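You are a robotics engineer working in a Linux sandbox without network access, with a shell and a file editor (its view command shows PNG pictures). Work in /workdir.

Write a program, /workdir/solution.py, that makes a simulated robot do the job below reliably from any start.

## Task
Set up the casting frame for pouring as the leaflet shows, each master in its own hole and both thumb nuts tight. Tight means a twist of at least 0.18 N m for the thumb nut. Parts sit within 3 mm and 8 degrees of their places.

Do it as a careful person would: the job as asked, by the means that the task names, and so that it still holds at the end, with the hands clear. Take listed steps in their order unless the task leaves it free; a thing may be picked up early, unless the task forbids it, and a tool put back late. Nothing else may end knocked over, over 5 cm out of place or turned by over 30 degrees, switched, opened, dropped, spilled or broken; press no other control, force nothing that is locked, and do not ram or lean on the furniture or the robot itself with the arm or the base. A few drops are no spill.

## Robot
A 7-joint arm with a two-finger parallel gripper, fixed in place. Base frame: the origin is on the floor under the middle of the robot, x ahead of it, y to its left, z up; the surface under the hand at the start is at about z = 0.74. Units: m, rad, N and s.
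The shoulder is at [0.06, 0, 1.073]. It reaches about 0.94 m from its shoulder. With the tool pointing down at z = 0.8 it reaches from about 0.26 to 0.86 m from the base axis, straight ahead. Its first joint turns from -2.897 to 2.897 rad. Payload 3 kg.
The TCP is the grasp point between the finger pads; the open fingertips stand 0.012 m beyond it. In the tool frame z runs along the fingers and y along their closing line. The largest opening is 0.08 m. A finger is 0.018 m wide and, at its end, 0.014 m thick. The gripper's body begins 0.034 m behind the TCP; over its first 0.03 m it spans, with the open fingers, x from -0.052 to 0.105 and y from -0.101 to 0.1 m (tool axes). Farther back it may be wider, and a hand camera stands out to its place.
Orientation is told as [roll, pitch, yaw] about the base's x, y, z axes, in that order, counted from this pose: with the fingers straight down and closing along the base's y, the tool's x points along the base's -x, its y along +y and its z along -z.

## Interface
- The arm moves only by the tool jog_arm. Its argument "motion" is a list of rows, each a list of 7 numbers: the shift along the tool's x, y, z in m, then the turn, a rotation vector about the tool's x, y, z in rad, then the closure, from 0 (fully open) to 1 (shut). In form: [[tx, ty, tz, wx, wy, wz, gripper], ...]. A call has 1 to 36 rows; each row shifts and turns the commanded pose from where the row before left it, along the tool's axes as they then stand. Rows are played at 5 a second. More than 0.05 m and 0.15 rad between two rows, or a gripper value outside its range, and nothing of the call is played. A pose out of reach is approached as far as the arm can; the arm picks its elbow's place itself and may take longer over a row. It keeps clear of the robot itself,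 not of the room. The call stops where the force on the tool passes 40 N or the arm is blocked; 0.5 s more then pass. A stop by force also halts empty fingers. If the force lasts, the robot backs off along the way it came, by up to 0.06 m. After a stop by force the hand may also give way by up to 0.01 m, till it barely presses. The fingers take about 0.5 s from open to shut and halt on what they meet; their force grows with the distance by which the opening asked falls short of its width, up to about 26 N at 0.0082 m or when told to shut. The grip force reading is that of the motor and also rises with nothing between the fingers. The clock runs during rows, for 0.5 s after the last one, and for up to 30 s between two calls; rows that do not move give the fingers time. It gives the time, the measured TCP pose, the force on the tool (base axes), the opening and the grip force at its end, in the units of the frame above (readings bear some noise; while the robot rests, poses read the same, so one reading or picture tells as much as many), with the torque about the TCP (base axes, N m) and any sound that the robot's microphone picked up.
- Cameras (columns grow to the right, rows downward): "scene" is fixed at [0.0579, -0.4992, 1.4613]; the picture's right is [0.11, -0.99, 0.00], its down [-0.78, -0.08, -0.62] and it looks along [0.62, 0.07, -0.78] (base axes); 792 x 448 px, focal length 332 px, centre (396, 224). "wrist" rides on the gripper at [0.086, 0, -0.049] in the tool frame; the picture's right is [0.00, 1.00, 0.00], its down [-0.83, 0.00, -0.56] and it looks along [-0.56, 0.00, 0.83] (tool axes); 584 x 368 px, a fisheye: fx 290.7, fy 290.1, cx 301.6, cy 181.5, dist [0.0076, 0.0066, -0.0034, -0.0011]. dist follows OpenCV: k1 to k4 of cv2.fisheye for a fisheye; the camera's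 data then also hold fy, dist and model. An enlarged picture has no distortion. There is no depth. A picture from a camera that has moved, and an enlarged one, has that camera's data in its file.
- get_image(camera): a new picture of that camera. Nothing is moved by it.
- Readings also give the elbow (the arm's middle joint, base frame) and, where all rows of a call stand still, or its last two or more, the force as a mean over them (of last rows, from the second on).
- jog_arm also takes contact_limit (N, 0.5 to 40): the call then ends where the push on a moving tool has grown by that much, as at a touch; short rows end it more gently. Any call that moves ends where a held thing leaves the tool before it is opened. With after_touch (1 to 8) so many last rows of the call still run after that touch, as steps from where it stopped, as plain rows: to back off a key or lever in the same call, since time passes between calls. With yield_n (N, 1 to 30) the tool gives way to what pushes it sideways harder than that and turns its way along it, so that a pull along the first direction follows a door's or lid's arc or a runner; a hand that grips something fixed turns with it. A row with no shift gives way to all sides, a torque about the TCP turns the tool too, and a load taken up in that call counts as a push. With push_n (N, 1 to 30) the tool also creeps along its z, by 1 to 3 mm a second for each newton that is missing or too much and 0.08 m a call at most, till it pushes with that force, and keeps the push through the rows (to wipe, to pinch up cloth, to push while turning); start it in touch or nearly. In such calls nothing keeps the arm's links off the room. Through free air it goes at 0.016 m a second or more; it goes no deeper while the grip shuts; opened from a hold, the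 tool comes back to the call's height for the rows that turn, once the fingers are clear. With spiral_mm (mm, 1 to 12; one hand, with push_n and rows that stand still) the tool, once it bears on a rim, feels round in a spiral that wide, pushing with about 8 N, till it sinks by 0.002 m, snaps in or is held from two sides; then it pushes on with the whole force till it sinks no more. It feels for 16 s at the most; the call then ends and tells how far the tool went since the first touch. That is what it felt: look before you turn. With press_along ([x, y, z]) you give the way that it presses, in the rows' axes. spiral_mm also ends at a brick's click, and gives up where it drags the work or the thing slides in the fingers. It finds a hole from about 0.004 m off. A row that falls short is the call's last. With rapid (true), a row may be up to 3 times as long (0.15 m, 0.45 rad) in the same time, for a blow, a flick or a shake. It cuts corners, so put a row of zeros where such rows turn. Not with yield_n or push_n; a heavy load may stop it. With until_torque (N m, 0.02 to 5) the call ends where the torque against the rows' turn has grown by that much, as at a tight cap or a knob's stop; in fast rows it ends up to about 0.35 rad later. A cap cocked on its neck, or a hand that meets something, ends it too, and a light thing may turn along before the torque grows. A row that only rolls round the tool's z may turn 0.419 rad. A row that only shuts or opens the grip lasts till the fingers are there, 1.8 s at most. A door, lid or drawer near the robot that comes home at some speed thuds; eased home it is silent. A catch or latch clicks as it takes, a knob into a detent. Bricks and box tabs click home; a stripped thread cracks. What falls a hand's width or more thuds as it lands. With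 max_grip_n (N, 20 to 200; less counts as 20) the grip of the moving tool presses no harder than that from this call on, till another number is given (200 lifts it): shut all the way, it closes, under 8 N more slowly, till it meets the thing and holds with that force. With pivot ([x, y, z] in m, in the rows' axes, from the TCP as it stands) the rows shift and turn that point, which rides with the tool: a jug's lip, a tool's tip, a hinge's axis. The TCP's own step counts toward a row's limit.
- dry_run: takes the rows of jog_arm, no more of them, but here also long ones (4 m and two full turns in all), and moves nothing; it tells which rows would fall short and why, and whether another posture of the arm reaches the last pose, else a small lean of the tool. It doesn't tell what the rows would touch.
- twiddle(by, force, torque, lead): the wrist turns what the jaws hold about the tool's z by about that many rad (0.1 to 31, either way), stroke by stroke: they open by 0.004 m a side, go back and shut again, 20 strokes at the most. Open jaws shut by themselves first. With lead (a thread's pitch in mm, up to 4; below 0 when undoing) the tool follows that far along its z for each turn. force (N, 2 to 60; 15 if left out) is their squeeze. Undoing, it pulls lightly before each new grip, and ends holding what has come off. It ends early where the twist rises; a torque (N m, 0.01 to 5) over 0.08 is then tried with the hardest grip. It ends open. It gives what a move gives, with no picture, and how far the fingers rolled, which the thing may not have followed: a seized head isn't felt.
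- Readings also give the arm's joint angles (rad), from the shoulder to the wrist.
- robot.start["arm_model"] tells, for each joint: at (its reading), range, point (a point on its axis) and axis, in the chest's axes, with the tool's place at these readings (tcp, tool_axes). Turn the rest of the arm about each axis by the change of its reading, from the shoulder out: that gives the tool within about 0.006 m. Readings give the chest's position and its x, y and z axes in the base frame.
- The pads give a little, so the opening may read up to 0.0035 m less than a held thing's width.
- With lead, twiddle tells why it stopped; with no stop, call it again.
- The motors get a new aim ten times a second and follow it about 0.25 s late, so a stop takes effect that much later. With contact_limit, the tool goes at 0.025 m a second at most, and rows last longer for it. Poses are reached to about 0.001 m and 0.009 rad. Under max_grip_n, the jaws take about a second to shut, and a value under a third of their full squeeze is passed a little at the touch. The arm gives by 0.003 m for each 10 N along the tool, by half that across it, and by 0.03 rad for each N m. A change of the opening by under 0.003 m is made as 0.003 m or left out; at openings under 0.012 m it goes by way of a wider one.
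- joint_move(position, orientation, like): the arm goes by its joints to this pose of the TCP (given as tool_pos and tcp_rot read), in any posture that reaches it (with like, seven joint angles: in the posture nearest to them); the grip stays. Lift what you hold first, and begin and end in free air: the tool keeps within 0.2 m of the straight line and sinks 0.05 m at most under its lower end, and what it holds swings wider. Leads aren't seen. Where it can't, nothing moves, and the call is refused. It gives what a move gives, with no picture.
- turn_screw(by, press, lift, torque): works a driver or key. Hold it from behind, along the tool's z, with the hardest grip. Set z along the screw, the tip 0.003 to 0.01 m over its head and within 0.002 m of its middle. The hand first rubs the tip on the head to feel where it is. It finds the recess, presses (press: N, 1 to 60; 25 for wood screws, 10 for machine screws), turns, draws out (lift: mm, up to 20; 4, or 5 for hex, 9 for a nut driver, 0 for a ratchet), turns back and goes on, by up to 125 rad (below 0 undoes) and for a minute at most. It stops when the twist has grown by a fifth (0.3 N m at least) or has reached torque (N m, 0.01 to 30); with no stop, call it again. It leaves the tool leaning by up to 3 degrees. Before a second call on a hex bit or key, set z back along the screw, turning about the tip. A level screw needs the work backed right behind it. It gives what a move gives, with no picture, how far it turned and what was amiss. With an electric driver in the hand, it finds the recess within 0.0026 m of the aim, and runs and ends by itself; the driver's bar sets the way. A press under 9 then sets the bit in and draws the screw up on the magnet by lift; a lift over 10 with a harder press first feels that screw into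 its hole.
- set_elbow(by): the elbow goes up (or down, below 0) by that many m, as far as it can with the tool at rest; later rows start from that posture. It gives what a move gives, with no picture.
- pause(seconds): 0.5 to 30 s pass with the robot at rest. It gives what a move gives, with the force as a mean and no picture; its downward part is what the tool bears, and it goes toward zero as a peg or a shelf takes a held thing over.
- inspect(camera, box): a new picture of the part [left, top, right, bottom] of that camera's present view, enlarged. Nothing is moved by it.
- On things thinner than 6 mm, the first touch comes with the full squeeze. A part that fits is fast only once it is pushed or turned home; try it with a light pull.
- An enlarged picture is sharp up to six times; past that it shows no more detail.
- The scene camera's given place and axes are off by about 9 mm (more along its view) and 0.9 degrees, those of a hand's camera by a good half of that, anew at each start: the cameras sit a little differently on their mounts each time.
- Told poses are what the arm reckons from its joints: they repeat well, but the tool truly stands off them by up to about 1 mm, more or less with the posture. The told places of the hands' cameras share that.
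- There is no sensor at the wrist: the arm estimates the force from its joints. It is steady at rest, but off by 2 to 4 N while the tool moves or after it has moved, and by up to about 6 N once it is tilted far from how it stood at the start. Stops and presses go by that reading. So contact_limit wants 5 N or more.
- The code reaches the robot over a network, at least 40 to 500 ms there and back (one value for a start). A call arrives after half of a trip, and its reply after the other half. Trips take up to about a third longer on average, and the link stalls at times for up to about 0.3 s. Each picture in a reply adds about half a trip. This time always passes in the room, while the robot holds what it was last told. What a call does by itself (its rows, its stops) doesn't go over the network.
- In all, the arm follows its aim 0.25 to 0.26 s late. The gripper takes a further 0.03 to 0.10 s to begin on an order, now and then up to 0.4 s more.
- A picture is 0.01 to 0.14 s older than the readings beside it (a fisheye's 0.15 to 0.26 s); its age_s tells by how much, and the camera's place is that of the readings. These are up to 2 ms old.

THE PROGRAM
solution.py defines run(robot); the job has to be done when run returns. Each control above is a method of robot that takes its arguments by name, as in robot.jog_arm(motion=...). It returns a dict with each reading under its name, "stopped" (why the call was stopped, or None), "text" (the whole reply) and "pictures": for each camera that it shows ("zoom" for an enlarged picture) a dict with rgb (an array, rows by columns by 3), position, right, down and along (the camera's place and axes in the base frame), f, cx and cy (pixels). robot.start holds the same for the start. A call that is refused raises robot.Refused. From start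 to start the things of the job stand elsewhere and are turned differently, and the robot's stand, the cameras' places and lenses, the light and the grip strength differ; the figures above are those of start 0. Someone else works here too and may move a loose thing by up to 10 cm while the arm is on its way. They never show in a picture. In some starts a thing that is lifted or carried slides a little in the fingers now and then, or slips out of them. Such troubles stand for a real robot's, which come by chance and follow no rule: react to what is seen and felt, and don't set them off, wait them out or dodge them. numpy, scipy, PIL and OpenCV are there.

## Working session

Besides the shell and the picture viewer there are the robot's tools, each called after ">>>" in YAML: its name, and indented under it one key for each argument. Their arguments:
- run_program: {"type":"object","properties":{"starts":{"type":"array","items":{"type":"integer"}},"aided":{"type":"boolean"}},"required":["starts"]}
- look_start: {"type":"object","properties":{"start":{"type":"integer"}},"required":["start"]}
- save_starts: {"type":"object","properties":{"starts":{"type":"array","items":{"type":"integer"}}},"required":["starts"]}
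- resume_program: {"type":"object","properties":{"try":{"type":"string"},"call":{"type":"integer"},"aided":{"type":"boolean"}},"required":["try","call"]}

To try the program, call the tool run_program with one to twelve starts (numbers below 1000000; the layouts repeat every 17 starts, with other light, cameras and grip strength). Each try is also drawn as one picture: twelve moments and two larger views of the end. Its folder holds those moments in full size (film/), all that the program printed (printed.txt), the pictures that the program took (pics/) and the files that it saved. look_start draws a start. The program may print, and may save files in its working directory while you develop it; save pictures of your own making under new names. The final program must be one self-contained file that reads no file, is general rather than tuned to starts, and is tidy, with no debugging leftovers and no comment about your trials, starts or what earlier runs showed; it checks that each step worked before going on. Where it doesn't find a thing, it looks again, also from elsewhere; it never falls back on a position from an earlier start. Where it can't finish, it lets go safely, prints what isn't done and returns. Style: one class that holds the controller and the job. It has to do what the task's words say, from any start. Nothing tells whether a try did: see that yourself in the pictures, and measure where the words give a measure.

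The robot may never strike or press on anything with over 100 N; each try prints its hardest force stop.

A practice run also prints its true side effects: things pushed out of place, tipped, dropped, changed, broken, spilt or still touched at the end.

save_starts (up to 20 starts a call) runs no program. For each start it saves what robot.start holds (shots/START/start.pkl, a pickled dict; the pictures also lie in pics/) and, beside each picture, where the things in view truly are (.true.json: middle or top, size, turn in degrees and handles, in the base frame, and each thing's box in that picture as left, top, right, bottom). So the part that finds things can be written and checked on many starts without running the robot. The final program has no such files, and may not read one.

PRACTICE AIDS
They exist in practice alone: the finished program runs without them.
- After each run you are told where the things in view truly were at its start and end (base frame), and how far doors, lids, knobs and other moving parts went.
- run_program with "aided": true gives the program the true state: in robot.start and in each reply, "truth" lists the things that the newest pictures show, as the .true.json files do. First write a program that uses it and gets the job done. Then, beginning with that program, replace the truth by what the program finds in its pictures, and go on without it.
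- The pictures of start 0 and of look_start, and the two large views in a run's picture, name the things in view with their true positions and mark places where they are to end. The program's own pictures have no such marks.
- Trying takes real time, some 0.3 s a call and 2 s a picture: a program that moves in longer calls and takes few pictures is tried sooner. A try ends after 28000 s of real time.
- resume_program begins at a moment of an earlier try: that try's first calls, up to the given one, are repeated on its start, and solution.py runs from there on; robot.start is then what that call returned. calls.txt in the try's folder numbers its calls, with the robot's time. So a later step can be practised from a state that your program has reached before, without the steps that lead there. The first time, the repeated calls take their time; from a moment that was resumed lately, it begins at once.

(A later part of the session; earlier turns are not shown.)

```bash
cd /workdir && cat src/b_shapes.py src/c_arm.py
```

```text
def ball(x, y, z, *radii):
    count = 260 if max(radii) > 5 else 70
    height = (np.arange(count) + 0.5) * 2 / count - 1
    around = np.arange(count) * np.pi * (3 - np.sqrt(5))
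    unit = np.c_[np.sqrt(1 - height ** 2) * np.cos(around), np.sqrt(1 - height ** 2) * np.sin(around), height]
    return (unit * radii * (1 + 1.5 / count) + [x, y, z]) * MM


def rod(*ends):
    return np.vstack([ball(*ends[:4]), ball(*ends[4:])])


def drum(*levels, x=0):
    """A round piece through these heights and radii."""
    ring = np.array([heading(angle) for angle in np.arange(40) * np.pi / 20])
    return np.vstack([ring * radius + [x, 0, z] for z, radius in zip(levels[::2], levels[1::2])]) * MM


def block(xs, ys, zs):
    return np.array([(x, y, z) for x in xs for y in ys for z in zs]) * MM


def pair(piece, axis=0):
    return piece, piece * np.where(np.arange(3) == axis, -1, 1)


def skin(pieces, spacing):
    """Points about this far apart on the faces of convex pieces."""
    points = []
    for piece in pieces:
        for a, b, c in piece[ConvexHull(piece).simplices]:
            count = int(max(norm(b - a), norm(c - a), norm(c - b)) / spacing) + 1
            u, v = np.array(np.triu_indices(count + 1))[..., None] / count
            points.append(a + (b - a) * u + (c - a) * (1 - v))
    points = np.vstack(points)
    return points[np.unique(np.round(points / spacing), axis=0, return_index=True)[1]]


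def before_lens(piece, depths):
    """What is left of a convex piece where its corners' depths are positive."""
    front = depths > 0
    shares = depths[front, None] / (depths[front, None] - depths[~front])
    cuts = piece[front, None] + shares[..., None] * (piece[~front] - piece[front, None])
    return np.vstack([piece[front], cuts.reshape(-1, 3)])


def figure(*pieces):
    """A master's origin is the end of its peg, and it faces along -y."""
    return [drum(0, 4, 1.1, 5, 6, 5), drum(6.1, 10, 16.3, 10, 17, 9.2), *pieces]


def long_wall():
    def length(x0, x1):
        return np.vstack([block((x0, x1), (-3, 3), (0, 70)), block((x0 + 1, x1 - 1), (-1.5, 1.5), (72,))])
    return [block((-95, 95), (-3, 3), (0, 36)), length(-76.1, 76.1), *pair(length(82.9, 95))]


def short_wall():
    return [block((-61, 61), (-3, 3), (36, 72)), block((-42.1, 42.1), (-3, 3), (0, 72)),
            *pair(block((48.9, 61), (-3, 3), (0, 72)))]


def fingers(opening):
    half = opening / 2 / MM
    pad = block((-9, 9), (half, half + 14), (-6, 12))
    link = np.vstack([block((-9, 9), (half + 6, half + 14), (-6,)), block((-11, 11), (half + 12, half + 26), (-25, -34))])
    return [*pair(pad, 1), *pair(link, 1)]


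def kind(colour, pieces, turns, family):
    """A sort of part. `turns` tells in how many turns about its upright axis it looks the same, 0 if in all."""
    corners = np.vstack(pieces)
    corners = corners[ConvexHull(corners).vertices]
    return SimpleNamespace(colour=colour, pieces=pieces, turns=turns, family=family, corners=corners,
                           middle=UP * corners[:, 2].max() / 2, radius=np.ptp(corners, axis=0).max() / 2,
                           small=family in ("master", "nut"), sunk=11 * MM if family == "wall" else -1,
                           skin=skin(pieces, 1.5 * MM), highest_grip=52 * MM)


KINDS = {
    "cone": kind("white", figure(drum(17, 9.1, 27.8, 4.9)), 0, "master"),
    "pawn": kind("green", figure(
        ball(0, 0, 51.5, 7.1), ball(0, 0, 43, 7.8, 7.8, 1.5), drum(23, 7.4, 43, 3.0),
        ball(0, 0, 18, 12.5, 12.5, 6)), 0, "master"),
    "mushroom": kind("red", figure(
        ball(0, 0, 41.5, 13.1, 13.1, 6.8), drum(18, 5, 38, 3.5), ball(0, 0, 17.3, 10, 10, 1.9),
        rod(7.4, -3.7, 19.3, 1.9, 10.1, -5, 27.5, 1.8), ball(9.7, -4.9, 27.3, 4.1, 4.1, 2.5)), 1, "master"),
    "penguin": kind("blue", figure(
        rod(0, -6.1, 47.5, 2.1, 0, -12.4, 46.5, 0.4), ball(0, 0, 29.8, 10.2, 9.4, 15.8), ball(0, -0.9, 47.5, 6.8),
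        *pair(rod(9.1, 0, 39, 2.7, 14.1, 0.7, 25.5, 1.3)), *pair(ball(4.1, -7.8, 17.5, 2.8, 4.5, 1.2)),
        ball(0, 9.6, 18.2, 3.6, 4.2, 1.9)), 1, "master"),
    "owl": kind("purple", figure(
        ball(0, 0, 31.5, 11.8, 10.5, 17.3), ball(0, -0.9, 48, 10.5, 9.1, 8.3), *pair(rod(5.6, 0, 52.2, 3, 9.1, 0, 58.5, 0.7)),
        *pair(ball(10.5, 1.2, 32.5, 2.8, 7, 11.2)), *pair(ball(4.1, -8.5, 18.2, 3.2, 3.9, 1.7)),
        rod(0, -9.1, 47.2, 1.9, 0, -11.6, 44.5, 0.5)), 1, "master"),
    "cat": kind("yellow", figure(
        ball(0, 1.9, 26.6, 9.2, 10.3, 11.1), ball(0, -1.5, 36.6, 6.5, 6.2, 8.1), ball(0, -3.4, 46.6, 6.9, 6.1, 5.8),
        *pair(rod(3.6, -2.6, 49.3, 2.5, 5.3, -2.6, 54.8, 0.7)), *pair(rod(2.9, -5.5, 34, 2.5, 3, -7.1, 18, 2.6)),
        *pair(ball(6.6, -1.4, 18, 2.8, 7, 2.2)), rod(0, 11.6, 19, 1.5, 9.4, 10, 18.4, 1.8),
        rod(9.4, 10, 18.4, 1.8, 12.2, 0.7, 18.4, 1.8), rod(12.2, 0.7, 18.4, 1.8, 11.1, -7, 18.6, 0.6)), 1, "master"),
    "rabbit": kind("pink", figure(
        ball(0, 2.2, 24.1, 8, 10.2, 9), ball(0, -4.7, 35.1, 5.5, 6.6, 5.1), *pair(ball(2.9, -1.4, 45.1, 1.9, 1.4, 7.8)),
        ball(0, 12.8, 21.2, 2.9), *pair(rod(2.6, -6.3, 27.6, 1.6, 2.3, -7.6, 17.8, 2.1)),
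        *pair(ball(5.8, -0.9, 17.9, 2.7, 8.1, 2.3))), 1, "master"),
    "long wall": kind("teal", long_wall(), 2, "wall"),
    "short wall": kind("orange", short_wall(), 2, "wall"),
    "clamp bar": kind("black", [block((-119, 119), (-10, 10), (0, 12))], 2, "bar"),
    "thumb nut": kind("yellow or glare", [drum(0, 9, 4, 9), drum(4, 14.6, 4.6, 15.1, 13.4, 15.1, 14, 14.6)], 0, "nut"),
}
# To the pads, the penguin with its flippers, feet and tail is one lump that tapers from the flippers up.
KINDS["penguin"].highest_grip = 32 * MM
KINDS["penguin"].skin = skin([*KINDS["penguin"].pieces[:3], np.vstack(KINDS["penguin"].pieces[3:])], 1.5 * MM)

# The leaflet's steps: each part's x, y, z and turn on the plate, whose FRONT label lies towards -y.
STEPS = [
    [("cone", 54, 20, 10, 0), ("mushroom", -18, 20, 10, 0), ("penguin", -54, 20, 10, 0), ("pawn", 18, 20, 10, 0)],
    [("cone", -54, -20, 10, 0), ("rabbit", 54, -20, 10, 0), ("owl", -18, -20, 10, 0), ("cat", 18, -20, 10, 0)],
    [("long wall", 0, 45.5, 8.8, 0), ("long wall", 0, -45.5, 8.8, 0)],
    [("short wall", 79.5, 0, 8.8, 90), ("short wall", -79.5, 0, 8.8, 90)],
    [("clamp bar", 0, 0, 80.8, 0)],
    [("thumb nut", -106, 0, 92.8, 0), ("thumb nut", 106, 0, 92.8, 0)],
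]
PLATE_TOP, STUD_TOP = 16 * MM, 107 * MM
PLATE = kind("grey", [block((-122, 122), (-70, 70), (0, 16))], 1, "plate")
STUDS = pair(drum(16, 4, 105, 4, 107, 2.6, x=106))
PLATE_SKIN = np.vstack([PLATE.skin, skin(STUDS, 1.5 * MM)])
LABEL = kind("label", [block((-24, 24), (-66, -54), (15.8, 16))], 1, "label")
LEAFLET = kind("grey", [carry(pose((0, 0, 2 * MM), (-np.pi / 6, 0, 0)), block((-211, 211), (0, 3), (0, 300)))], 1, "leaflet")

# The hand's points with the fingers shut, and the way each moves as they open.
FINGER = np.vstack([block(np.linspace(-wide, wide, 7), np.linspace(inner, outer, 6), (z,)) for z, wide, inner, outer in (
    (12, 9, 0, 14), (6, 9, 0, 14), (0, 9, 0, 14), (-6, 9, 0, 14), (-11, 9.5, 6, 17), (-16, 10, 8, 20), (-21, 10.5, 10, 23),
    (-25, 11, 12, 26), (-30, 11, 12, 26))])
BODY = np.vstack([
    block(np.linspace(-24, 24, 10), np.linspace(-104, 104, 41), (-34,)),
    block((-24, 24), np.linspace(-104, 104, 41), (-42, -50)),
    block((-32, 32), np.linspace(-104, 104, 31), (-60, -75, -97)),
    block(np.linspace(-52, -28, 5), np.linspace(-20, 20, 7), (-46, -65, -83)),
    block(np.linspace(32, 85, 9), (-12, 0, 12), (-75,)),
    *[block((x,), np.linspace(-12, 12, 5), (z,)) for x, z in ((79, -66), (89, -60), (99, -53), (106, -63), (112, -74))],
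    drum(-115, 46, -150, 60, -200, 60)])
HAND = np.vstack([*pair(FINGER, 1), BODY])
HAND_TRAVEL = np.outer(np.repeat([0.5, -0.5, 0], [len(FINGER), len(FINGER), len(BODY)]), [0, 1, 0])
WRIST = ball(0, 0, 0, 60)[:130:2]

# The survey's map of the table.
CELL = 4 * MM
GRID = np.stack(np.meshgrid(np.arange(-0.5, 1.1, CELL), np.arange(-1.05, 1.05, CELL), [0]), -1)[:, :, 0]


def plate_edges():
    """Points on the edges of the plate's top faces, with the directions that lead off those faces."""
    marks = []

    def rectangle(x0, x1, y0, y1, sign=1):
        for side, x, y in (-sign, x0, y0), (sign, x1, y1):
            marks.extend((u, y, 0, side) for u in np.linspace(x0 + 3, x1 - 3, int(x1 - x0) // 6))
            marks.extend((x, v, side, 0) for v in np.linspace(y0 + 3, y1 - 3, int(y1 - y0) // 5))

    for xs in (-121, -83.5), (-75.5, 75.5), (83.5, 121):
        for ys in (-69, -49.5), (-41.5, 41.5), (49.5, 69):
            rectangle(*xs, *ys)
    rectangle(-24, 24, -66, -54, -1)
    for _, x, y, _, _ in STEPS[0] + STEPS[1]:
        marks.extend((x + 6.1 * u, y + 6.1 * v, -u, -v) for u, v, _ in map(heading, np.arange(16) * np.pi / 8))
    marks = np.array(marks)
    return np.c_[marks[:, :2] * MM, np.full(len(marks), PLATE_TOP)], np.c_[marks[:, 2:], np.zeros(len(marks))]


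PLATE_EDGES, PLATE_EDGE_NORMALS = plate_edges()

# Ranges of hue (degrees), saturation, and brightness as a share of the table's.
COLOURS = {
    "wood": (25, 50, 0.22, 0.6, 0.15, 9), "yellow": (28, 60, 0.66, 1, 0.2, 9), "orange": (8, 26, 0.62, 1, 0.15, 9),
    "red": (348, 367, 0.6, 1, 0.15, 9), "pink": (320, 358, 0.28, 0.62, 0.3, 9), "purple": (248, 305, 0.28, 1, 0.1, 9),
    "blue": (208, 242, 0.36, 1, 0.12, 9), "teal": (162, 198, 0.42, 1, 0.1, 9), "green": (75, 145, 0.33, 1, 0.1, 9),
    "grey": (0, 360, 0, 0.22, 0.35, 9), "white": (0, 360, 0, 0.26, 0.8, 9), "black": (0, 360, 0, 0.6, 0, 0.33),
    "label": (340, 375, 0.22, 1, 0.3, 9), "glare": (48, 72, 0.25, 1, 1.1, 9),
}
WOOD_RATIOS = np.array([1.145, 1.0, 0.712])

SURVEY_RINGS = (0.5, 0.22), (0.66, 0.1)
CALIBRATION_VIEWS = (0, 0, -0.15), (0, -0.7, 0.5), (0, -1.5, 0.15), (0.3, 0, 0.2), (0, 0.7, 0.3), (0, 2.6, 0.45), (0, 1.6, 0.1), (-0.3, 0, 0.2)
PITCHES = 0, -12, 12, -24, 24, -35, 35, -45, 45
GRIP, TIGHT, NUT_OPENING, LEAD = 26, 0.27, 48 * MM, 1.25 * MM
MOST_SETBACKS, MOST_MOVES = 30, 16
LEVEL = 9, 9, 0.15, 0.02, 0.02, 5
RELEASE, PRESS, RAKE, UPRIGHT_REACH = 7 * MM, 2 * MM, 60 * MM, 0.78

# How far over its seat a part first meets the frame, how far over it it may be let go, and the push (N) it may get.
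INSERTIONS = {"master": (6 * MM, 2.5 * MM, 11), "long wall": (8 * MM, 3 * MM, 12), "short wall": (72 * MM, 3 * MM, 12),
              "clamp bar": (27 * MM, 4 * MM, 10), "thumb nut": (15 * MM, 11 * MM, 7)}
# Where to try next, along the tool's level x and y, when a part is stopped at its entry.
ASIDE = np.array([(0, 0), (0, 0), (1, 0), (-1, 0), (0, 0.8), (0, -0.8), (2, 0), (-2, 0), (1, 1.5), (-1, -1.5)]) * MM
# How far (mm, degrees) a part may sit off its grasp, along and about the tool's axes: as a rule, and once it has slid.
IN_HAND_SPREADS = {True: ((1, 0.6, 0.25, 3, 1.2, 3), (6, 1, 9, 8, 15, 8)),
                   False: ((0.3, 0.1, 0.2, 0.1, 0.5, 0.15), (6, 0.1, 6, 0.1, 6, 0.15))}


class Setback(Exception):
    """A move or a check went wrong, and the part has to be taken up anew."""


class Unfinished(Exception):
    """The job can't go on."""


class FrameSetter:
    """The controller and the job."""

    def __init__(self, robot):
        self.robot = robot
        self.reading = robot.start
        self.closure = 0.0
        self.offset = np.zeros(6)
        self.mount = np.eye(4)
        self.gains = np.ones(3, np.float32)
        self.table = 0.74
        self.plate = self.leaflet = self.bare = self.raised = None
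        self.parts = [SimpleNamespace(name=name, kind=KINDS[name], step=step, pose=None, done=False, moves=0, tried=[], missed=[],
                                      place=upright(np.array(at) * MM, np.radians(turn)))
                      for step, places in enumerate(STEPS) for name, *at, turn in places]
        self.held = self.in_hand = self.gripped = self.contact = None
        self.plate_drawn = 0.0
        self.unsure, self.tight, self.reviewed = True, False, 1
        self.known_grasps = {}
        self.lens = self.make_view(robot.start["pictures"]["wrist"])

    # ---- The arm

    def told_pose(self):
        turn = Rotation.from_euler("xyz", self.reading["tcp_rot"]).as_rotvec()
        return pose(self.reading["tool_pos"], turn) @ FINGERS_DOWN

    def tool(self):
        """The tool's pose in the frame in which the wrist camera's place is told."""
        tool = self.told_pose()
        tool[:3, :3] = pose(turn=self.offset[3:])[:3, :3] @ tool[:3, :3]
        return shifted(tool, self.offset[:3])

    def jog(self, path, step=0.045, rest=0, **options):
        """Goes through these poses in straight lines. Tells why it was stopped, or None."""
        rows, here = [], self.tool()
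        for goal in path:
            move = inverse(here) @ goal
            shift, turn = move[:3, 3], turn_of(move)
            count = int(max(1, np.ceil(norm(shift) / step), np.ceil(norm(turn) / min(0.14, 12 * step))))
            for row in range(count):
                along = pose(turn=turn * row / count)[:3, :3].T @ shift / count
                rows.append([*map(float, along), *map(float, turn / count), self.closure])
            here = goal
        rows += [[0.0] * 6 + [self.closure]] * rest
        for first in range(0, len(rows), 36):
            self.reading = self.robot.jog_arm(motion=rows[first:first + 36], **options)
            if self.reading["stopped"]:
                break
        return self.reading["stopped"]

    def set_opening(self, opening, **options):
        self.closure = float(np.clip(1 - opening / 0.08, 0, 1))
        self.jog([], rest=1, **options)

    def links(self, angles):
        """Tool places and axes, and the joints' axes and points, for rows of joint angles."""
        model = self.robot.start["arm_model"]
        axes, origin = np.tile(np.eye(3), (len(angles), 1, 1)), np.tile(self.robot.start["chest position"], (len(angles), 1))
        joint_axes, joint_points = [], []
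        for joint, (axis, point, at) in enumerate(zip(model["axis"], np.array(model["point"]), model["at"])):
            axis = np.array(axis) / norm(axis)
            joint_axes.append(axes @ axis)
            joint_points.append(axes @ point + origin)
            axes = axes @ Rotation.from_rotvec(np.outer(angles[:, joint] - at, axis)).as_matrix()
            origin = joint_points[-1] - axes @ point
        return (axes @ np.array(model["tcp"]) + origin, axes @ np.array(model["tool_axes"]).T,
                np.stack(joint_axes, 1), np.stack(joint_points, 1))

    def postures(self, tools):
        """Joint angles for these tool poses, and which of the poses are within easy reach."""
        tools = np.array(tools)
        limits = np.array(self.robot.start["arm_model"]["range"]) + [0.15, -0.15]
        limits[3, 0] = 0.68
        usual = np.array([[course[0], 0.4, 0, 1.9, 0, 0.8, -course[5]] for course in map(to_course, tools)])
        angles = np.clip(usual, *limits.T)
        free = np.ones(angles.shape)
        for _ in range(40):
            place, axes, joint_axes, joint_points = self.links(angles)
            error = np.c_[tools[:, :3, 3] - place, 0.3 * turn_of(tools[:, :3, :3] @ axes.transpose(0, 2, 1))]
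            rates = np.concatenate([np.cross(joint_axes, place[:, None] - joint_points), 0.3 * joint_axes], 2)
            rates *= free[..., None]
            step = (rates @ np.linalg.solve(rates.transpose(0, 2, 1) @ rates + 2e-4 * np.eye(6), error[..., None]))[..., 0]
            wanted = angles + step / np.maximum(1, np.abs(step).max(1, keepdims=True) / 0.3)
            angles = np.clip(wanted, *limits.T)
            free = np.where(angles == wanted, 1.0, 0.3)
        return angles, (norm(error) < 0.7 * MM) & (np.abs(angles[:, 2]) < 0.7)

    # ---- Pictures

    def make_view(self, picture):
        told = pose(picture["position"])
        left, _, right = np.linalg.svd(np.array([picture["right"], picture["down"], picture["along"]]).T)
        told[:3, :3] = left @ right
        return SimpleNamespace(rgb=picture["rgb"], told=told, tool=told @ inverse(CAMERA), opening=self.reading["width"],
                               focal=np.array([picture["f"], picture.get("fy", picture["f"])]), dist=picture.get("dist"),
                               centre=np.array([picture["cx"], picture["cy"]]), maps={})

    def snap(self, point=None, radius=None):
        """A wrist picture: the whole of it, or enlarged to this radius around a point."""
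        if point is None:
            view = self.make_view(self.robot.get_image(camera="wrist")["pictures"]["wrist"])
        else:
            self.lens.told = self.tool() @ CAMERA
            size = np.array(self.lens.rgb.shape[1::-1])
            half = np.clip(self.lens.focal[0] * np.arctan(radius / norm(point - self.lens.told[:3, 3])), 48, 165)
            middle = np.clip(self.project(self.lens, point), half, size - half)
            box = [int(edge) for edge in (*(middle - half), *(middle + half))]
            view = self.make_view(self.robot.inspect(camera="wrist", box=box)["pictures"]["zoom"])
        told = self.told_pose()
        seen = np.r_[view.tool[:3, 3] - told[:3, 3], turn_of(view.tool @ inverse(told))]
        self.offset += 0.4 * (seen - self.offset)
        return view

    def camera(self, view):
        return view.told @ self.mount

    def project(self, view, points):
        camera = self.camera(view)
        local = (np.asarray(points) - camera[:3, 3]) @ camera[:3, :3]
        if view.dist is None:
            return view.centre + view.focal * local[..., :2] / np.maximum(local[..., 2:], 1e-3)
        radius = norm(local[..., :2])[..., None] + 1e-12
        angle = np.arctan2(radius, local[..., 2:])
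        bent = angle * np.polyval([*view.dist[::-1], 1], np.minimum(angle, 1.4) ** 2)
        return view.centre + view.focal * local[..., :2] * bent / radius

    def rays(self, view, pixels):
        flat = (np.asarray(pixels, float) - view.centre) / view.focal
        if view.dist is not None:
            bent = angle = norm(flat)[..., None] + 1e-12
            for _ in range(5):
                angle = bent / np.polyval([*view.dist[::-1], 1], angle ** 2)
            flat = flat * np.tan(np.minimum(angle, 1.5)) / bent
        local = np.concatenate([flat, np.ones_like(flat[..., :1])], -1)
        return local / norm(local)[..., None] @ self.camera(view)[:3, :3].T

    def on_level(self, view, pixels, height):
        origin, rays = self.camera(view)[:3, 3], self.rays(view, pixels)
        return origin + rays * (height - origin[2]) / np.minimum(rays[..., 2:], -1e-3)
```

```bash
cd /workdir && cat src/d_see.py
```

```text
    def balance(self, views):
        """Takes the camera's colour cast from the table's wood."""
        colours = np.vstack([view.rgb[::4, ::4].reshape(-1, 3) for view in views]) + 1.0
        ratios = colours / colours[:, 1:2]
        wood = (np.abs(np.log(ratios / WOOD_RATIOS)) < [0.15, 1, 0.2]).all(1) & (colours[:, 1] > 40)
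        if wood.any():
            self.gains = (WOOD_RATIOS / np.median(ratios[wood], 0)).astype(np.float32)

    def smooth(self, view):
        if "smooth" not in view.maps:
            view.maps["smooth"] = cv2.GaussianBlur(view.rgb.astype(np.float32), (0, 0), 0.8) * self.gains
        return view.maps["smooth"]

    def colour(self, view, name):
        """1 where the picture has this colour, else 0."""
        if "tones" not in view.maps:
            hue, saturation, value = cv2.split(cv2.cvtColor(self.smooth(view), cv2.COLOR_RGB2HSV))
            wood = (hue > 28) & (hue < 46) & (saturation > 0.28) & (saturation < 0.55)
            view.maps["tones"] = hue, saturation, value / (np.median(value[wood]) if wood.mean() > 0.03 else 150)
        if " or " in name:
            return np.maximum.reduce([self.colour(view, either) for either in name.split(" or ")])
        if name not in view.maps:
            hue, saturation, value = view.maps["tones"]
            first, last, dull, rich, dark, bright = COLOURS[name]
            view.maps[name] = (((hue - first) % 360 <= last - first) & (saturation >= dull) & (saturation <= rich)
                               & (value >= dark) & (value <= bright)).astype(np.uint8)
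        return view.maps[name]

    @staticmethod
    def read(image, pixels):
        pixels = np.asarray(pixels, np.float32)
        return cv2.remap(image, pixels[..., 0], pixels[..., 1], cv2.INTER_LINEAR, borderMode=cv2.BORDER_REPLICATE)

    @staticmethod
    def look_up(image, pixels, beyond):
        column, row = np.moveaxis(np.round(np.clip(pixels, -9, 9999)).astype(int), -1, 0)
        inside = (column >= 0) & (row >= 0) & (column < image.shape[1]) & (row < image.shape[0])
        return np.where(inside, image[row * inside, column * inside], beyond)

    def metres_per_pixel(self, view, points):
        return norm(points - self.camera(view)[:3, 3]) / view.focal[0]

    def outline(self, view, pieces, placed):
        """A shape's silhouette, with points on its rim (in the shape's frame), their pixels and outward normals."""
        mask = np.zeros(view.rgb.shape[:2], np.uint8)
        to_camera = inverse(self.camera(view)) @ placed
        rims = [(np.zeros((0, 3)), np.zeros((0, 2)), np.zeros((0, 2)))]
        for piece in pieces:
            piece = before_lens(piece, carry(to_camera, piece)[:, 2] - 0.01)
            if len(piece) < 4:
                continue
            local = carry(to_camera, piece)
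            flat = (local[:, :2] / local[:, 2:] * view.focal).astype(np.float32)
            loop = cv2.convexHull(flat, returnPoints=False)[:, 0]
            loop = np.r_[loop, loop[0]]
            run = np.r_[0, np.cumsum(norm(np.diff(local[loop] / norm(local[loop])[:, None], axis=0)))] * view.focal[0]
            stops = np.linspace(0, run[-1], int(np.clip(run[-1] / 3, 12, 500)), endpoint=False)
            points = np.stack([np.interp(np.r_[stops, run[:-1]], run, column) for column in piece[loop].T], 1)
            pixels = np.clip(self.project(view, carry(placed, points)), -3000, 3000)
            cv2.fillPoly(mask, [np.round(pixels[np.argsort(np.r_[stops, run[:-1]])] * 16).astype(np.int32)], 1, shift=4)
            points, pixels = points[:len(stops)], pixels[:len(stops)]
            along = np.roll(pixels, -1, 0) - np.roll(pixels, 1, 0)
            rims.append((points, pixels, along[:, ::-1] * [1, -1] / (norm(along)[:, None] + 1e-9)))
        points, pixels, normals = map(np.vstack, zip(*rims))
        outer = self.look_up(mask, pixels + 2 * normals, 1) == 0
        return mask, points[outer], pixels[outer], normals[outer]

    def hand_cover(self, view):
        if "hand" not in view.maps:
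            mask = self.outline(view, [*fingers(view.opening), block((-24, 24), (-104, 104), (-50, -34))], view.tool)[0]
            mask = cv2.dilate(mask, np.ones((int(view.focal[0] / 45) | 1,) * 2))
            if view.dist is not None:
                rows, columns = np.indices(mask.shape)
                mask[np.hypot(columns - view.centre[0], rows - view.centre[1]) > 0.98 * view.focal[0]] = 1
            view.maps["hand"] = mask
        return view.maps["hand"]

    def cover(self, view, behind, *subjects):
        """The pixels in which the hand, or something known that stands before this point, is in the way."""
        mask, eye = self.hand_cover(view).copy(), self.camera(view)[:3, 3]
        things = [(part.kind.pieces, part.pose, part.kind.skin[::11]) for part in self.parts
                  if part.pose is not None and not any(part is subject for subject in subjects)]
        if self.plate is not None:
            things += [([stud], self.plate, stud) for stud in STUDS]
        for pieces, placed, points in things:
            sights = carry(placed, points) - eye
            if behind is None or norm(sights[(sights @ (behind - eye) / norm(sights)).argmax()]) < norm(behind - eye):
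                mask |= cv2.dilate(self.outline(view, pieces, placed)[0], np.ones((5, 5)))
        return mask

    def share_in_view(self, view, hidden, part):
        mask = self.outline(view, part.kind.pieces, part.pose)[0]
        return (mask > hidden).sum() / max(mask.sum(), 1)

    # ---- Fitting shapes to pictures

    @staticmethod
    def peak_offset(strength, index):
        rows = np.arange(len(index))
        index = np.clip(index, 1, strength.shape[1] - 2)
        before, at, after = (strength[rows, index + step] for step in (-1, 0, 1))
        return index + np.clip(0.5 * (after - before) / np.maximum(2 * at - before - after, 1e-6), -1, 1)

    def match_rim(self, view, shape, placed, hidden, reach, by_colour):
        """Pairs the points on a part's rim with the picture's nearest edges, of its colour or of any kind."""
        _, points, pixels, normals = self.outline(view, shape.pieces, placed)
        clear = (self.look_up(hidden, pixels + 3 * normals, 1) | self.look_up(hidden, pixels - 3 * normals, 1)) == 0
        clear &= points[:, 2] > shape.sunk
        points, pixels, normals = points[clear], pixels[clear], normals[clear]
        if len(points) < 5:
            return None
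        scale = self.metres_per_pixel(view, carry(placed, points))
        span = max(reach / np.median(scale), 2.5)
        steps = np.linspace(-span - 2, span + 2, 31)
        line = pixels[:, None] + steps[:, None] * normals[:, None]
        if by_colour:
            profile = self.read(self.colour(view, shape.colour).astype(np.float32), line)
            strength, least = -ndimage.gaussian_filter1d(profile, 2, axis=1, order=1, mode="nearest"), 0.08
        else:
            strength, least = norm(np.gradient(self.read(self.smooth(view), line), steps, axis=1)), 3.0
        index = (strength * np.exp(-0.5 * (steps / span) ** 2)).argmax(1)
        found = (strength[np.arange(len(index)), index] > least) & (index > 0) & (index < 30)
        offsets = steps[0] + self.peak_offset(strength, index) * (steps[1] - steps[0])
        return SimpleNamespace(view=view, points=points[found], normals=normals[found], scale=scale[found], tried=len(points),
                               edges=(pixels + offsets[:, None] * normals)[found])

    def misfit(self, matches, placed):
        return np.concatenate([((self.project(match.view, carry(placed, match.points)) - match.edges) * match.normals).sum(1)
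                               * match.scale for match in matches])

    def solve(self, matches, model, values, spreads, reach):
        """Moves the values that `model` turns into a pose so that the matches fit, as far as their spreads allow."""
        if not matches:
            return values
        noise = np.concatenate([0.12 * MM + 0.25 * match.scale for match in matches])
        share = np.concatenate([np.full(len(match.points), 20 / max(match.tried, 60)) for match in matches])
        for _ in range(3):
            misfit = self.misfit(matches, model(values))
            slopes = np.stack([self.misfit(matches, model(values + 1e-5 * unit)) - misfit for unit in np.eye(len(values))], 1) / 1e-5
            weights = share / noise ** 2 / (1 + (misfit / (noise + 0.3 * reach)) ** 2) ** 2
            values = values - np.linalg.solve(slopes.T @ (slopes * weights[:, None]) + np.diag(spreads ** -2.0),
                                              slopes.T @ (weights * misfit) + values / spreads ** 2)
        return values

    def agreement(self, matches, placed):
        """The share of the visible edge that the pictures confirm."""
        if not matches:
            return 0.0
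        tolerance = np.concatenate([0.3 * MM + 0.5 * match.scale for match in matches])
        return np.exp(-0.5 * (self.misfit(matches, placed) / tolerance) ** 2).sum() / sum(match.tried for match in matches)

    def fit(self, shape, views, covers, start, spreads, frame=None, coarse=(10, 5, 2.5)):
        """Refines a part's pose. The spreads (mm, degrees) tell how far it may be off along and about the frame's axes."""
        frame = pose(start[:3, 3]) if frame is None else frame
        spreads = np.r_[np.array(spreads[:3]) * MM, np.radians(spreads[3:])]

        def model(values):
            return frame @ pose(values[:3], values[3:]) @ inverse(frame) @ start

        values = np.zeros(6)
        for reach, by_colour in [(reach * MM, True) for reach in coarse] + [(1.5 * MM, False), (0.7 * MM, False), (0.7 * MM, False)]:
            matches = [self.match_rim(view, shape, model(values), hidden, reach, by_colour) for view, hidden in zip(views, covers)]
            matches = [match for match in matches if match]
            values = self.solve(matches, model, values, spreads, reach)
        placed = model(values)
        return placed, self.agreement(matches, placed) * min(1, self.filling(shape, views, covers, placed) / 0.7)

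    def filling(self, shape, views, covers, placed):
        """The share of a part's visible silhouette that has its colour."""
        coloured = visible = 0
        for view, hidden in zip(views, covers):
            inside = self.outline(view, shape.pieces, placed)[0] > hidden
            coloured += self.colour(view, "grey" if shape.colour == "white" else shape.colour)[inside].sum()
            visible += inside.sum()
        return coloured / max(visible, 1)

    def guess_poses(self, shape, views, covers, point):
        """Poses in which a part would touch the planes that graze the patches of its colour around this point."""
        normals, levels = [], []
        for view, hidden in zip(views, covers):
            patch = cv2.morphologyEx(self.colour(view, shape.colour) & ~hidden, cv2.MORPH_OPEN, np.ones((2, 2)))
            labels = cv2.connectedComponents(patch)[1]
            rows, columns = np.nonzero(labels)
            away = norm(np.c_[columns, rows] - self.project(view, point)) * self.metres_per_pixel(view, point)
            near = labels[rows, columns][away < shape.radius]
            if len(near) < 20:
                continue
            pixels = np.c_[columns, rows][(labels[rows, columns] == np.bincount(near).argmax()) & (away < 2.2 * shape.radius)]
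            for way in map(heading, np.arange(20) * np.pi / 10):
                extreme = pixels[(pixels @ way[:2]).argmax()]
                if not self.look_up(hidden, extreme + 3 * way[:2], 1):
                    normal = np.cross(*self.rays(view, [extreme, extreme + [way[1], -way[0]]]))
                    normals.append(normal / norm(normal))
                    levels.append(normals[-1] @ self.camera(view)[:3, 3])
        if len(normals) < 20:
            return []
        normals = np.array(normals)
        turns = self.attitudes(shape)
        room = levels - (np.einsum("hij,ki->hkj", turns, normals) @ shape.corners[::len(shape.corners) // 250 + 1].T).max(2)
        weights = np.ones(room.shape)
        for _ in range(4):
            places = np.linalg.solve(np.einsum("hk,ki,kj->hij", weights, normals, normals) + 1e-6 * np.eye(3),
                                     ((weights * room) @ normals)[..., None])[..., 0]
            errors = np.abs(places @ normals.T - room)
            weights = 1 / (1 + errors / MM)
        guesses = []
        for best in np.argsort(np.minimum(errors, 4 * MM).mean(1))[:150]:
            guess = pose(places[best], turn_of(turns[best]))
            if len(guesses) < 5 and all(self.turn_between(shape, guess, other) > 0.6 for other in guesses):
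                guesses.append(guess)
        return guesses

    @staticmethod
    def attitudes(shape):
        spins = np.arange(0, 360 // shape.turns, 20) if shape.turns else [0]
        angles = [(way, tilt, spin) for tilt in (0, 35, 60, 80, 100, 180) for spin in spins
                  for way in (np.arange(0, 360, 20) if tilt % 180 else (0, 10))]
        return Rotation.from_euler("ZXZ", angles, degrees=True).as_matrix()

    @staticmethod
    def nearest_twin(shape, wanted, actual):
        """Of the poses that look the same as the wanted one, the one that is turned most like the actual one."""
        between = inverse(wanted) @ actual
        spin = np.arctan2(between[1, 0] - between[0, 1], between[0, 0] + between[1, 1])
        if shape.turns:
            spin = np.round(spin * shape.turns / (2 * np.pi)) * 2 * np.pi / shape.turns
        return wanted @ upright((0, 0, 0), spin)

    def turn_between(self, shape, one, other):
        return norm(turn_of(inverse(self.nearest_twin(shape, one, other)) @ other))

    def plausibility(self, shape, placed):
        """Speaks for a small part that stands, and that rests on the table, in a hole or on the plate."""
        gaps = carry(placed, shape.corners)[:, 2].min() - self.table - np.array([0, 10 * MM, PLATE_TOP])
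        return -shape.small * (25 * min(*np.abs(gaps), 4 * MM) + 0.03 * (tilt_of(placed) > 0.5))

    def fit_anew(self, shape, views, point, remembered, subject=None):
        """The pose that suits the pictures best, however the part stands or lies, and how well it suits them."""
        def best_of(fits):
            return max(fits, key=lambda fit: fit[1] + self.plausibility(shape, fit[0]))

        covers = [self.cover(view, point, subject) for view in views]
        spreads = (9, 9, 9, 9, 9, 20) if shape.small else (9, 9, 3, 1.5, 1.5, 5)
        if shape.small:
            guesses = [pose((*point[:2], self.table)), *self.guess_poses(shape, views, covers, point)]
        else:
            guesses = [start @ about(shape.middle, (np.pi, 0, 0)) for start in remembered if tilt_of(start) > 0.5]
        placed, score = best_of([self.fit(shape, views, covers, start, spreads) for start in [*guesses, *remembered]]
                                + [self.fit(shape, views, covers, start, (2, 2, 2, 3, 3, 5), coarse=()) for start in remembered])
        if shape.turns == 1 and score > 0.25:
            spun = [self.fit(shape, views, covers, placed @ upright((0, 0, 0), spin), spreads, coarse=(4, 3))
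                    for spin in np.arange(1, 8) * np.pi / 4]
            placed, score = best_of([(placed, score), *spun])
        if tilt_of(placed) < 0.06 and abs(placed[2, 3] - self.table) < 2 * MM:
            standing = upright((*carry(placed, shape.middle)[:2], self.table), yaw_of(placed))
            placed, score = self.fit(shape, views, covers, standing, (9, 9, 0.1, 0.1, 0.1, 20), coarse=())
        return placed, score

    # ---- The plate

    def search_plate(self, view, hidden, plate):
        """The plate's pose within 2 cm and 4 degrees of this one that lays its edges on the picture's."""
        across, down = np.meshgrid(np.arange(-145, 146), np.arange(-93, 94))
        level = np.stack([across * MM, down * MM, np.full(across.shape, PLATE_TOP)], -1)
        pixels = self.project(view, carry(plate, level))
        image, clear = self.read(self.smooth(view), pixels), self.look_up(hidden, pixels, 1) == 0
        slopes = [ndimage.gaussian_filter(np.minimum(norm(np.gradient(image, axis=axis)), 15) * clear, 0.8) for axis in (1, 0)]
        slopes = [(slope - ndimage.uniform_filter(slope, 15)).astype(np.float32) for slope in slopes]
        best = (-np.inf, plate)
        for yaw in np.radians(np.arange(-4, 4.1, 0.8)):
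            columns, rows = np.round(carry(upright((0, 0, 0), yaw), PLATE_EDGES)[:, :2].T / MM + [[127], [78]]).astype(int)
            total = 0
            for axis, slope in enumerate(slopes):
                template = np.zeros((157, 255), np.float32)
                template[rows, columns] = PLATE_EDGE_NORMALS[:, axis] ** 2
                total = total + cv2.matchTemplate(slope, template, cv2.TM_CCORR)
            _, score, _, (column, row) = cv2.minMaxLoc(total)
            if score > best[0]:
                best = score, plate @ upright(((column - 18) * MM, (row - 15) * MM, 0), yaw)
        return best[1]

    def match_plate(self, view, hidden, plate, reach):
        """Pairs the plate's edge points with the first edge that is met on the way off the flat top."""
        steps = np.linspace(-reach - 0.4 * MM, reach + 0.4 * MM, 33)
        sideways = np.cross(PLATE_EDGE_NORMALS, UP)
        lines = PLATE_EDGES[:, None] + steps[:, None] * PLATE_EDGE_NORMALS[:, None]
        pixels = self.project(view, carry(plate, lines))
        along = self.project(view, carry(plate, PLATE_EDGES + 0.5 * MM * sideways)) - pixels[:, 16]
        profile = sum(self.read(self.smooth(view), pixels + side * along[:, None]) for side in (-2, -1, 0, 1, 2)) / 5
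        strength = norm(np.gradient(profile, axis=1)) / (norm(pixels[:, 17] - pixels[:, 16])[:, None] + 1e-6)
        peaks = ((strength[:, 1:-1] >= strength[:, :-2]) & (strength[:, 1:-1] > strength[:, 2:])
                 & (strength[:, 1:-1] > np.maximum(3.5, 0.4 * strength.max(1, keepdims=True))))
        offsets = steps[0] + self.peak_offset(strength, peaks.argmax(1) + 1) * (steps[1] - steps[0])
        edges = self.project(view, carry(plate, PLATE_EDGES + offsets[:, None] * PLATE_EDGE_NORMALS))
        clear = (self.look_up(hidden, pixels[:, ::8], 1) == 0).all(1)
        found = clear & peaks.any(1)
        return SimpleNamespace(view=view, points=PLATE_EDGES[found], edges=edges[found], tried=max(clear.sum(), 40),
                               normals=(along[:, ::-1] * [1, -1] / (norm(along)[:, None] + 1e-9))[found],
                               scale=self.metres_per_pixel(view, carry(plate, PLATE_EDGES[found])))

    def fit_plate(self, views, start, spreads=LEVEL):
        """The plate's pose in these pictures, how well it suits them, and the matches."""
        covers = [self.cover(view, None) for view in views]
        start = self.search_plate(views[0], covers[0], start)
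        spreads = np.r_[np.array(spreads[:3]) * MM, np.radians(spreads[3:])]
        values = np.zeros(6)
        for reach in 1.8 * MM, 1.2 * MM, 0.9 * MM:
            matches = [self.match_plate(view, hidden, start @ pose(values[:3], values[3:]), reach) for view, hidden in zip(views, covers)]
            values = self.solve(matches, lambda moved: start @ pose(moved[:3], moved[3:]), values, spreads, 0.5 * reach)
        plate = start @ pose(values[:3], values[3:])
        return plate, self.agreement(matches, plate) * min(1, self.filling(PLATE, views, covers, plate) / 0.7), matches

    def calibrate(self, views):
        """Finds how the wrist camera really sits, from pictures of the plate taken from several sides."""
        fits = [self.fit_plate([view], self.plate, (9, 9, 9, 1.5, 1.5, 5)) for view in views]
        matches = [fit[2][0] for fit in fits if fit[1] > 0.3]
        if len(matches) < 3:
            return False
        start, values = self.plate, np.zeros(12)
        spreads = np.r_[20 * MM, 20 * MM, 4 * MM, 1e-3, 1e-3, 0.1, [8 * MM] * 3, [0.015] * 3]

        def model(values):
            self.mount = pose(values[6:9], values[9:])
            return start @ pose(values[:3], values[3:6])

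        for reach in 40 * MM, 10 * MM, 2 * MM:
            values = self.solve(matches, model, values, spreads, reach)
        for reach in 1.5 * MM, 1.0 * MM, 0.9 * MM:
            self.plate = model(values)
            for view in views:
                view.maps.pop("hand", None)
            matches = [self.match_plate(view, self.cover(view, None), self.plate, reach) for view in views]
            values = self.solve(matches, model, values, spreads, 0.5 * reach)
        self.plate = model(values)
        self.table = self.plate[2, 3]
        return self.agreement(matches, self.plate) > 0.35
```

```bash
cd /workdir && cat src/e_survey.py
```

```text
    # ---- Finding things

    def votes(self, views, height, names):
        """For each colour, the share of the pictures that show it over each cell of the map, at this height."""
        points = GRID + (self.table + height) * UP
        hits = {name: np.zeros(GRID.shape[:2], np.float32) for name in {*names, "wood", "grey"}}
        for view in views:
            near = norm(points - self.camera(view)[:3, 3]) < 0.6
            pixels = self.project(view, points[near])
            for name in hits:
                hits[name][near] += self.look_up(self.colour(view, name) > self.hand_cover(view), pixels, 0)
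        plain = hits["wood"] + hits["grey"] + 0.6
        return {name: hits[name] / (plain + hits[name] * (name not in ("wood", "grey", "white"))) for name in hits}

    @staticmethod
    def spots(template, yaws, count, apart=0.016):
        """The best places for a template, which is a list of maps, each with a weight and a rectangle in mm."""
        size = int(max(np.hypot(max(-x0, x1), max(-y0, y1)) for _, _, x0, x1, y0, y1 in template) * MM / CELL) + 1
        offsets = np.stack(np.meshgrid(*[np.arange(-size, size + 1) * CELL / MM] * 2, [0]), -1)[:, :, 0]
        best, best_yaw = np.full(GRID.shape[:2], -np.inf), np.zeros(GRID.shape[:2])
        for yaw in np.radians(yaws):
            x, y, _ = np.moveaxis(carry(upright((0, 0, 0), -yaw), offsets), -1, 0)
            score = 0
            for votes, weight, x0, x1, y0, y1 in template:
                kernel = np.clip(np.minimum.reduce([x - x0, x1 - x, y - y0, y1 - y]) * MM / CELL + 0.5, 0, 1)
                score = score + cv2.filter2D(votes, -1, weight * kernel / kernel.sum(), borderType=cv2.BORDER_CONSTANT)
            best_yaw[score > best], best = yaw, np.maximum(score, best)
        found = []
        for _ in range(count):
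            cell = np.unravel_index(best.argmax(), best.shape)
            found.append((best[cell], upright(GRID[cell], best_yaw[cell])))
            local = carry(inverse(found[-1][1]), GRID)
            best[(np.abs(local[..., 0]) < max(apart, template[0][3] * MM)) & (np.abs(local[..., 1]) < apart)] = -np.inf
        return found

    def showing(self, views, point, count=4):
        """The nearest of these pictures in which the hand leaves the point free."""
        views = [view for view in views if not self.look_up(self.hand_cover(view), self.project(view, point), 1)]
        return sorted(views, key=lambda view: norm(self.camera(view)[:3, 3] - point))[:count]

    def plate_spots(self, views, yaws):
        """Poses at which the maps show a rectangle of the plate's size with a red label."""
        votes = self.votes(views, PLATE_TOP, ["label"])
        template = [(votes["grey"], 1, -122, 122, -70, 70), (votes["wood"], -1, -122, 122, -70, 70),
                    (votes["label"], 1, -24, 24, -66, -54), (votes["wood"], 0.5, -145, 145, -95, 95)]
        return [shifted(spot, self.table * UP) for score, spot in self.spots(template, yaws, 3, 0.05) if score > 0.4]

    def spot_plate(self, views):
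        """Takes the plate to be the first spot whose edges and label the pictures confirm. Tells whether there is one."""
        for spot in self.plate_spots(views, range(0, 360, 4)):
            for view in self.showing(views, spot[:3, 3], 2):
                plate, agreement, _ = self.fit_plate([view], spot, (9, 9, 9, 1.5, 1.5, 5))
                if agreement > 0.5 and self.filling(LABEL, [view], [self.hand_cover(view)], plate) > 0.4:
                    self.plate = upright((*plate[:2, 3], self.table), yaw_of(plate))
                    return True
        return False

    def follow_plate(self, views):
        """Finds the plate again, where it was or where it has been moved to."""
        before = self.plate
        if not self.track_plate(self.showing(views, before[:3, 3], 3)):
            for spot in self.plate_spots(views, np.degrees(yaw_of(before)) + np.arange(-60, 61, 4)):
                self.move_plate(spot)
                if self.track_plate(self.showing(views, spot[:3, 3], 3)):
                    return
            self.move_plate(before)

    def spot_leaflet(self, views, wood, grey):
        wood = np.where((np.abs(carry(inverse(self.plate), GRID)[..., :2]) < [0.125, 0.075]).all(-1), 0.8, wood).astype(np.float32)
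        template = [(wood, -1, -205, 205, 4, 60), (wood, 1, -210, 210, -24, -4), (grey, 0.5, -205, 205, 4, 30),
                    (wood, 0.5, 220, 250, -10, 40), (wood, 0.5, -250, -220, -10, 40)]
        bearing = np.degrees(polar(self.plate[:3, 3])[0])
        (score, spot), = self.spots(template, bearing - 90 + np.arange(-70, 70, 2), 1)
        if score > 0.8:
            spot = shifted(spot, self.table * UP)
            views = self.showing(views, spot[:3, 3])
            self.leaflet = self.fit(LEAFLET, views, [self.hand_cover(view) for view in views], spot, (9, 9, 0.1, 0.1, 0.1, 3))[0]

    def candidates(self, shape, votes):
        """Poses at which the maps suggest a part of this sort."""
        def poses(template, yaws, count, height=0):
            return [shifted(spot, (self.table + height * MM) * UP) for score, spot in self.spots(template, yaws, count) if score > 0.2]

        maps = {height: layer[shape.colour] * self.in_workspace(GRID) for height, layer in votes.items()}
        half, yaws = shape.radius / MM, range(0, 180, 3)
        if shape.family == "wall":
            if cv2.erode(maps[0] * maps[10], np.ones((9, 9))).max() > 0.5:
                for spot in poses([(maps[10], 1, -half, half, -36, 36), (maps[10], -1, -half - 30, half + 30, -66, 66)], yaws, 2, 3):
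                    yield spot @ pose(turn=(np.pi / 2, 0, 0)) @ pose(-shape.middle)
            filled = (maps[22] + maps[34] + 2 * maps[72]) / 4
            yield from poses([(filled, 1, -half, half, -3, 3), (filled, -0.5, -half - 30, half + 30, -16, 16)], yaws, 7, 6)
        elif shape.family == "bar":
            on_frame = maps[90] * (norm((GRID - self.plate[:3, 3])[..., :2]) < 0.16)
            for dark, count, height in (maps[10], 6, 0), (on_frame, 1, 81):
                yield from poses([(dark, 1, -half, half, -9, 9), (dark, -1, -150, 150, -30, 30)], yaws, count, height)
        else:
            filled = np.maximum.reduce([maps[10], maps[22], maps[34]])
            yield from poses([(filled, 1, -6, 6, -6, 6), (filled, -1, -34, 34, -34, 34)], [0], 14)

    def off_leaflet(self, points, margin):
        """Whether points are this far before or beside the leaflet."""
        if self.leaflet is None:
            return True
        x, y, _ = np.moveaxis(carry(inverse(self.leaflet), points), -1, 0)
        return (np.abs(x) > 0.21 + margin) | (y < -margin)

    def in_workspace(self, points):
        return (norm((points - SHOULDER)[..., :2]) < 0.97) & self.off_leaflet(points, 0)

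    def is_vacant(self, point):
        """Whether a part that is still to be found could have its middle here."""
        known = [(part.kind, carry(inverse(part.pose), point)) for part in self.parts if part.pose is not None]
        return self.in_workspace(point) and all(
            norm(local - shape.middle) > 13 * MM and norm(local - shape.skin).min() > 5 * MM for shape, local in known)

    def spot_parts(self, views):
        """Maps the table and gives each part that is not in place the pose that suits the pictures."""
        names = {part.kind.colour for part in self.parts}
        votes = {height: self.votes(views, height * MM, names) for height in (0, 10, 16, 22, 34, 72, 90)}
        self.bare = cv2.morphologyEx(np.uint8(votes[0]["wood"] > 0.6), cv2.MORPH_CLOSE, np.ones((3, 3)))
        grey = cv2.morphologyEx(np.uint8(votes[16]["grey"] > 0.55), cv2.MORPH_CLOSE, np.ones((3, 3)))
        self.spot_leaflet(views, votes[0]["wood"], votes[0]["grey"])
        self.raised = grey & cv2.dilate(cv2.erode(grey, np.ones((9, 9))), np.ones((13, 13))) & self.off_leaflet(GRID, 35 * MM)
        loose = [part for part in self.parts if not part.done]
        last_seen = [(part.name, part.pose) for part in loose if part.pose is not None]
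        for part in loose:
            part.pose = None
        for name in sorted({part.name for part in loose}, key=lambda name: (-KINDS[name].radius, name)):
            shape, wanted = KINDS[name], [part for part in loose if part.name == name]
            fits = []
            expected = [self.plate @ part.place for part in wanted if part.tried] + [seen for sort, seen in last_seen if sort == name]
            for spot in chain(expected, self.candidates(shape, votes)):
                point = carry(spot, shape.middle)
                shown = self.showing(views, point)
                if len(shown) > 1 and self.is_vacant(point) and all(
                        norm(carry(placed, shape.middle) - point) > 25 * MM for placed, score in fits if score > 0.6):
                    placed, score = self.fit_anew(shape, shown, point, [spot])
                    misled = any(norm((placed - missed)[:3, 3]) < 20 * MM for part in wanted for missed in part.missed)
                    fits.append((placed, min(score, 0.41) if misled else score))
                if sum(score > 0.65 for _, score in fits) == len(wanted):
                    break
            self.assign(wanted, fits)

    def assign(self, wanted, fits):
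        """Hands the best fits to the wanted parts of one sort; a fit at a part's own place goes to that part."""
        for placed, score in sorted(fits, key=lambda fit: -fit[1]):
            if wanted and score > 0.4 and self.is_vacant(carry(placed, wanted[0].kind.middle)):
                at_place = [norm((self.plate @ part.place - placed)[:3, 3]) < 15 * MM for part in wanted]
                wanted.pop(int(np.argmax(at_place))).pose = placed

    def find_plate(self):
        """Sweeps the table till the plate shows, then measures it and the camera's mount from several sides."""
        for bearing in 0, 0.6, -0.6, 0.3, -0.3, 1.1, -1.1, 1.6, -1.6:
            views = []
            for distance, lean in SURVEY_RINGS[:2 if abs(bearing) < 1 else 1]:
                self.travel(from_course([bearing, distance, self.table + 0.24, 0, lean, 0]))
                views.append(self.snap())
            self.balance(views)
            if self.spot_plate(views):
                middle = carry(self.plate, PLATE_TOP * UP)
                views = []
                for swing, side, lean in CALIBRATION_VIEWS:
                    tools = [about(SHOULDER, swing * UP) @ self.viewpoint(middle, 0.27, side * share, lean) for share in (1, 0.7, 0.4)]
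                    views += self.look_from(tools, middle, 0.14)
                if self.calibrate(views):
                    return
                self.mount, self.plate = np.eye(4), None
        raise Unfinished("the plate was not found")

    def survey(self):
        """Looks the table over, from other places each time, till all parts are found."""
        if self.bare is None:
            self.find_plate()
        views = []
        for shift, wide in (0, 1), (0.17, 1.1), (-0.17, 1.25):
            centre = polar(self.plate[:3, 3])[0] + shift
            for way, (distance, lean) in zip((0.36, -0.3), SURVEY_RINGS):
                for bearing in centre + wide * way * np.arange(-2, 3):
                    self.travel(from_course([bearing, distance + 0.2 * shift, self.table + 0.23, 0, lean, 2 * shift]))
                    views.append(self.snap())
            self.balance(views)
            self.follow_plate(views)
            self.spot_parts(views)
            if all(part.pose is not None for part in self.parts):
                return

    def move_plate(self, plate):
        for part in self.parts:
            if part.done:
                part.pose = plate @ inverse(self.plate) @ part.pose
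        self.plate = plate

    def track_plate(self, views):
        """Follows the plate's small moves, by its edges or by the walls that hide them. Tells whether it was seen."""
        if not views:
            return False
        boxed = [part for part in self.parts if part.done and part.kind.family in ("master", "wall")]
        walls = [part for part in boxed if part.kind.family == "wall"]
        if len(walls) < 3:
            plate, agreement, _ = self.fit_plate(views, self.plate)
        else:
            frame = SimpleNamespace(colour="teal or orange", sunk=20 * MM,
                                    pieces=[carry(wall.place, piece) for wall in walls for piece in wall.kind.pieces])
            plate, agreement = self.fit(frame, views, [self.cover(view, None, *boxed) for view in views], self.plate, LEVEL)
        if agreement > 0.4:
            self.move_plate(upright((*plate[:2, 3], self.table), yaw_of(plate)))
        return agreement > 0.4

    @staticmethod
    def viewpoint(point, distance, side, lean):
        """The tool pose from which the camera looks at a point."""
        tool = upright((0, 0, 0), polar(point)[0] + side) @ pose(turn=(0, lean, 0)) @ FINGERS_DOWN
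        camera = tool @ CAMERA
        return shifted(tool, point - distance * camera[:3, 2] - camera[:3, 3])

    def look_from(self, tools, point, radius, subject=None):
        """A list with one enlarged picture, from the first of these poses that is free and has a clear view."""
        tools = np.array(tools)
        relief = self.relief(point, subject)
        costs = self.hindrance(shifted(tools, -20 * MM * UP), np.full(len(tools), 0.08), relief)
        costs[~self.postures(tools)[1] | (tools[:, 2, 3] < self.table + 0.135)] = np.inf
        if subject is not None:
            sight = point + np.linspace(0.06, 0.7, 60)[:, None] * ((tools @ CAMERA)[:, None, :3, 3] - point)
            costs += 3 * (self.clearance(sight, relief)[0] < 0)
        if not np.isfinite(costs).any():
            return []
        self.travel(tools[np.argmin(costs + 0.01 * np.arange(len(tools)))])
        return [self.snap(point, radius)]

    def close_ups(self, point, radius, subject):
        """Enlarged pictures of a point from the left, the front and the right."""
        views = []
        oblique = (1.0, 0.1), (1.4, 0.3), (0.8, -0.1), (1.0, 0.45), (0.6, -0.3), (0.4, -0.5)
        choices = [oblique, [(0, lean) for lean in (-0.25, 0, 0.3, -0.45, -0.6)], [(-side, lean) for side, lean in oblique]]
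        for choice in choices[::1 if to_course(self.tool())[5] > 0 else -1]:
            tools = [self.viewpoint(point, distance, *way) for way in choice for distance in (0.24, 0.3)]
            views += self.look_from(tools, point, radius, subject)
        return views

    def locate(self, part):
        """Measures a part from close by."""
        shape = part.kind
        point = carry(part.pose, shape.middle)
        views = self.close_ups(point, shape.radius + 25 * MM, part)
        if len(views) < 2:
            raise Setback(f"the {part.name} can't be seen from two sides")
        place = self.plate @ part.place
        expected = [part.pose, place] if norm((place - part.pose)[:3, 3]) < 15 * MM else [part.pose]
        placed, score = self.fit_anew(shape, views, point, expected, part)
        if score < 0.5:
            part.missed.append(part.pose)
            raise Setback(f"the {part.name} is not where it was")
        part.pose = placed
```

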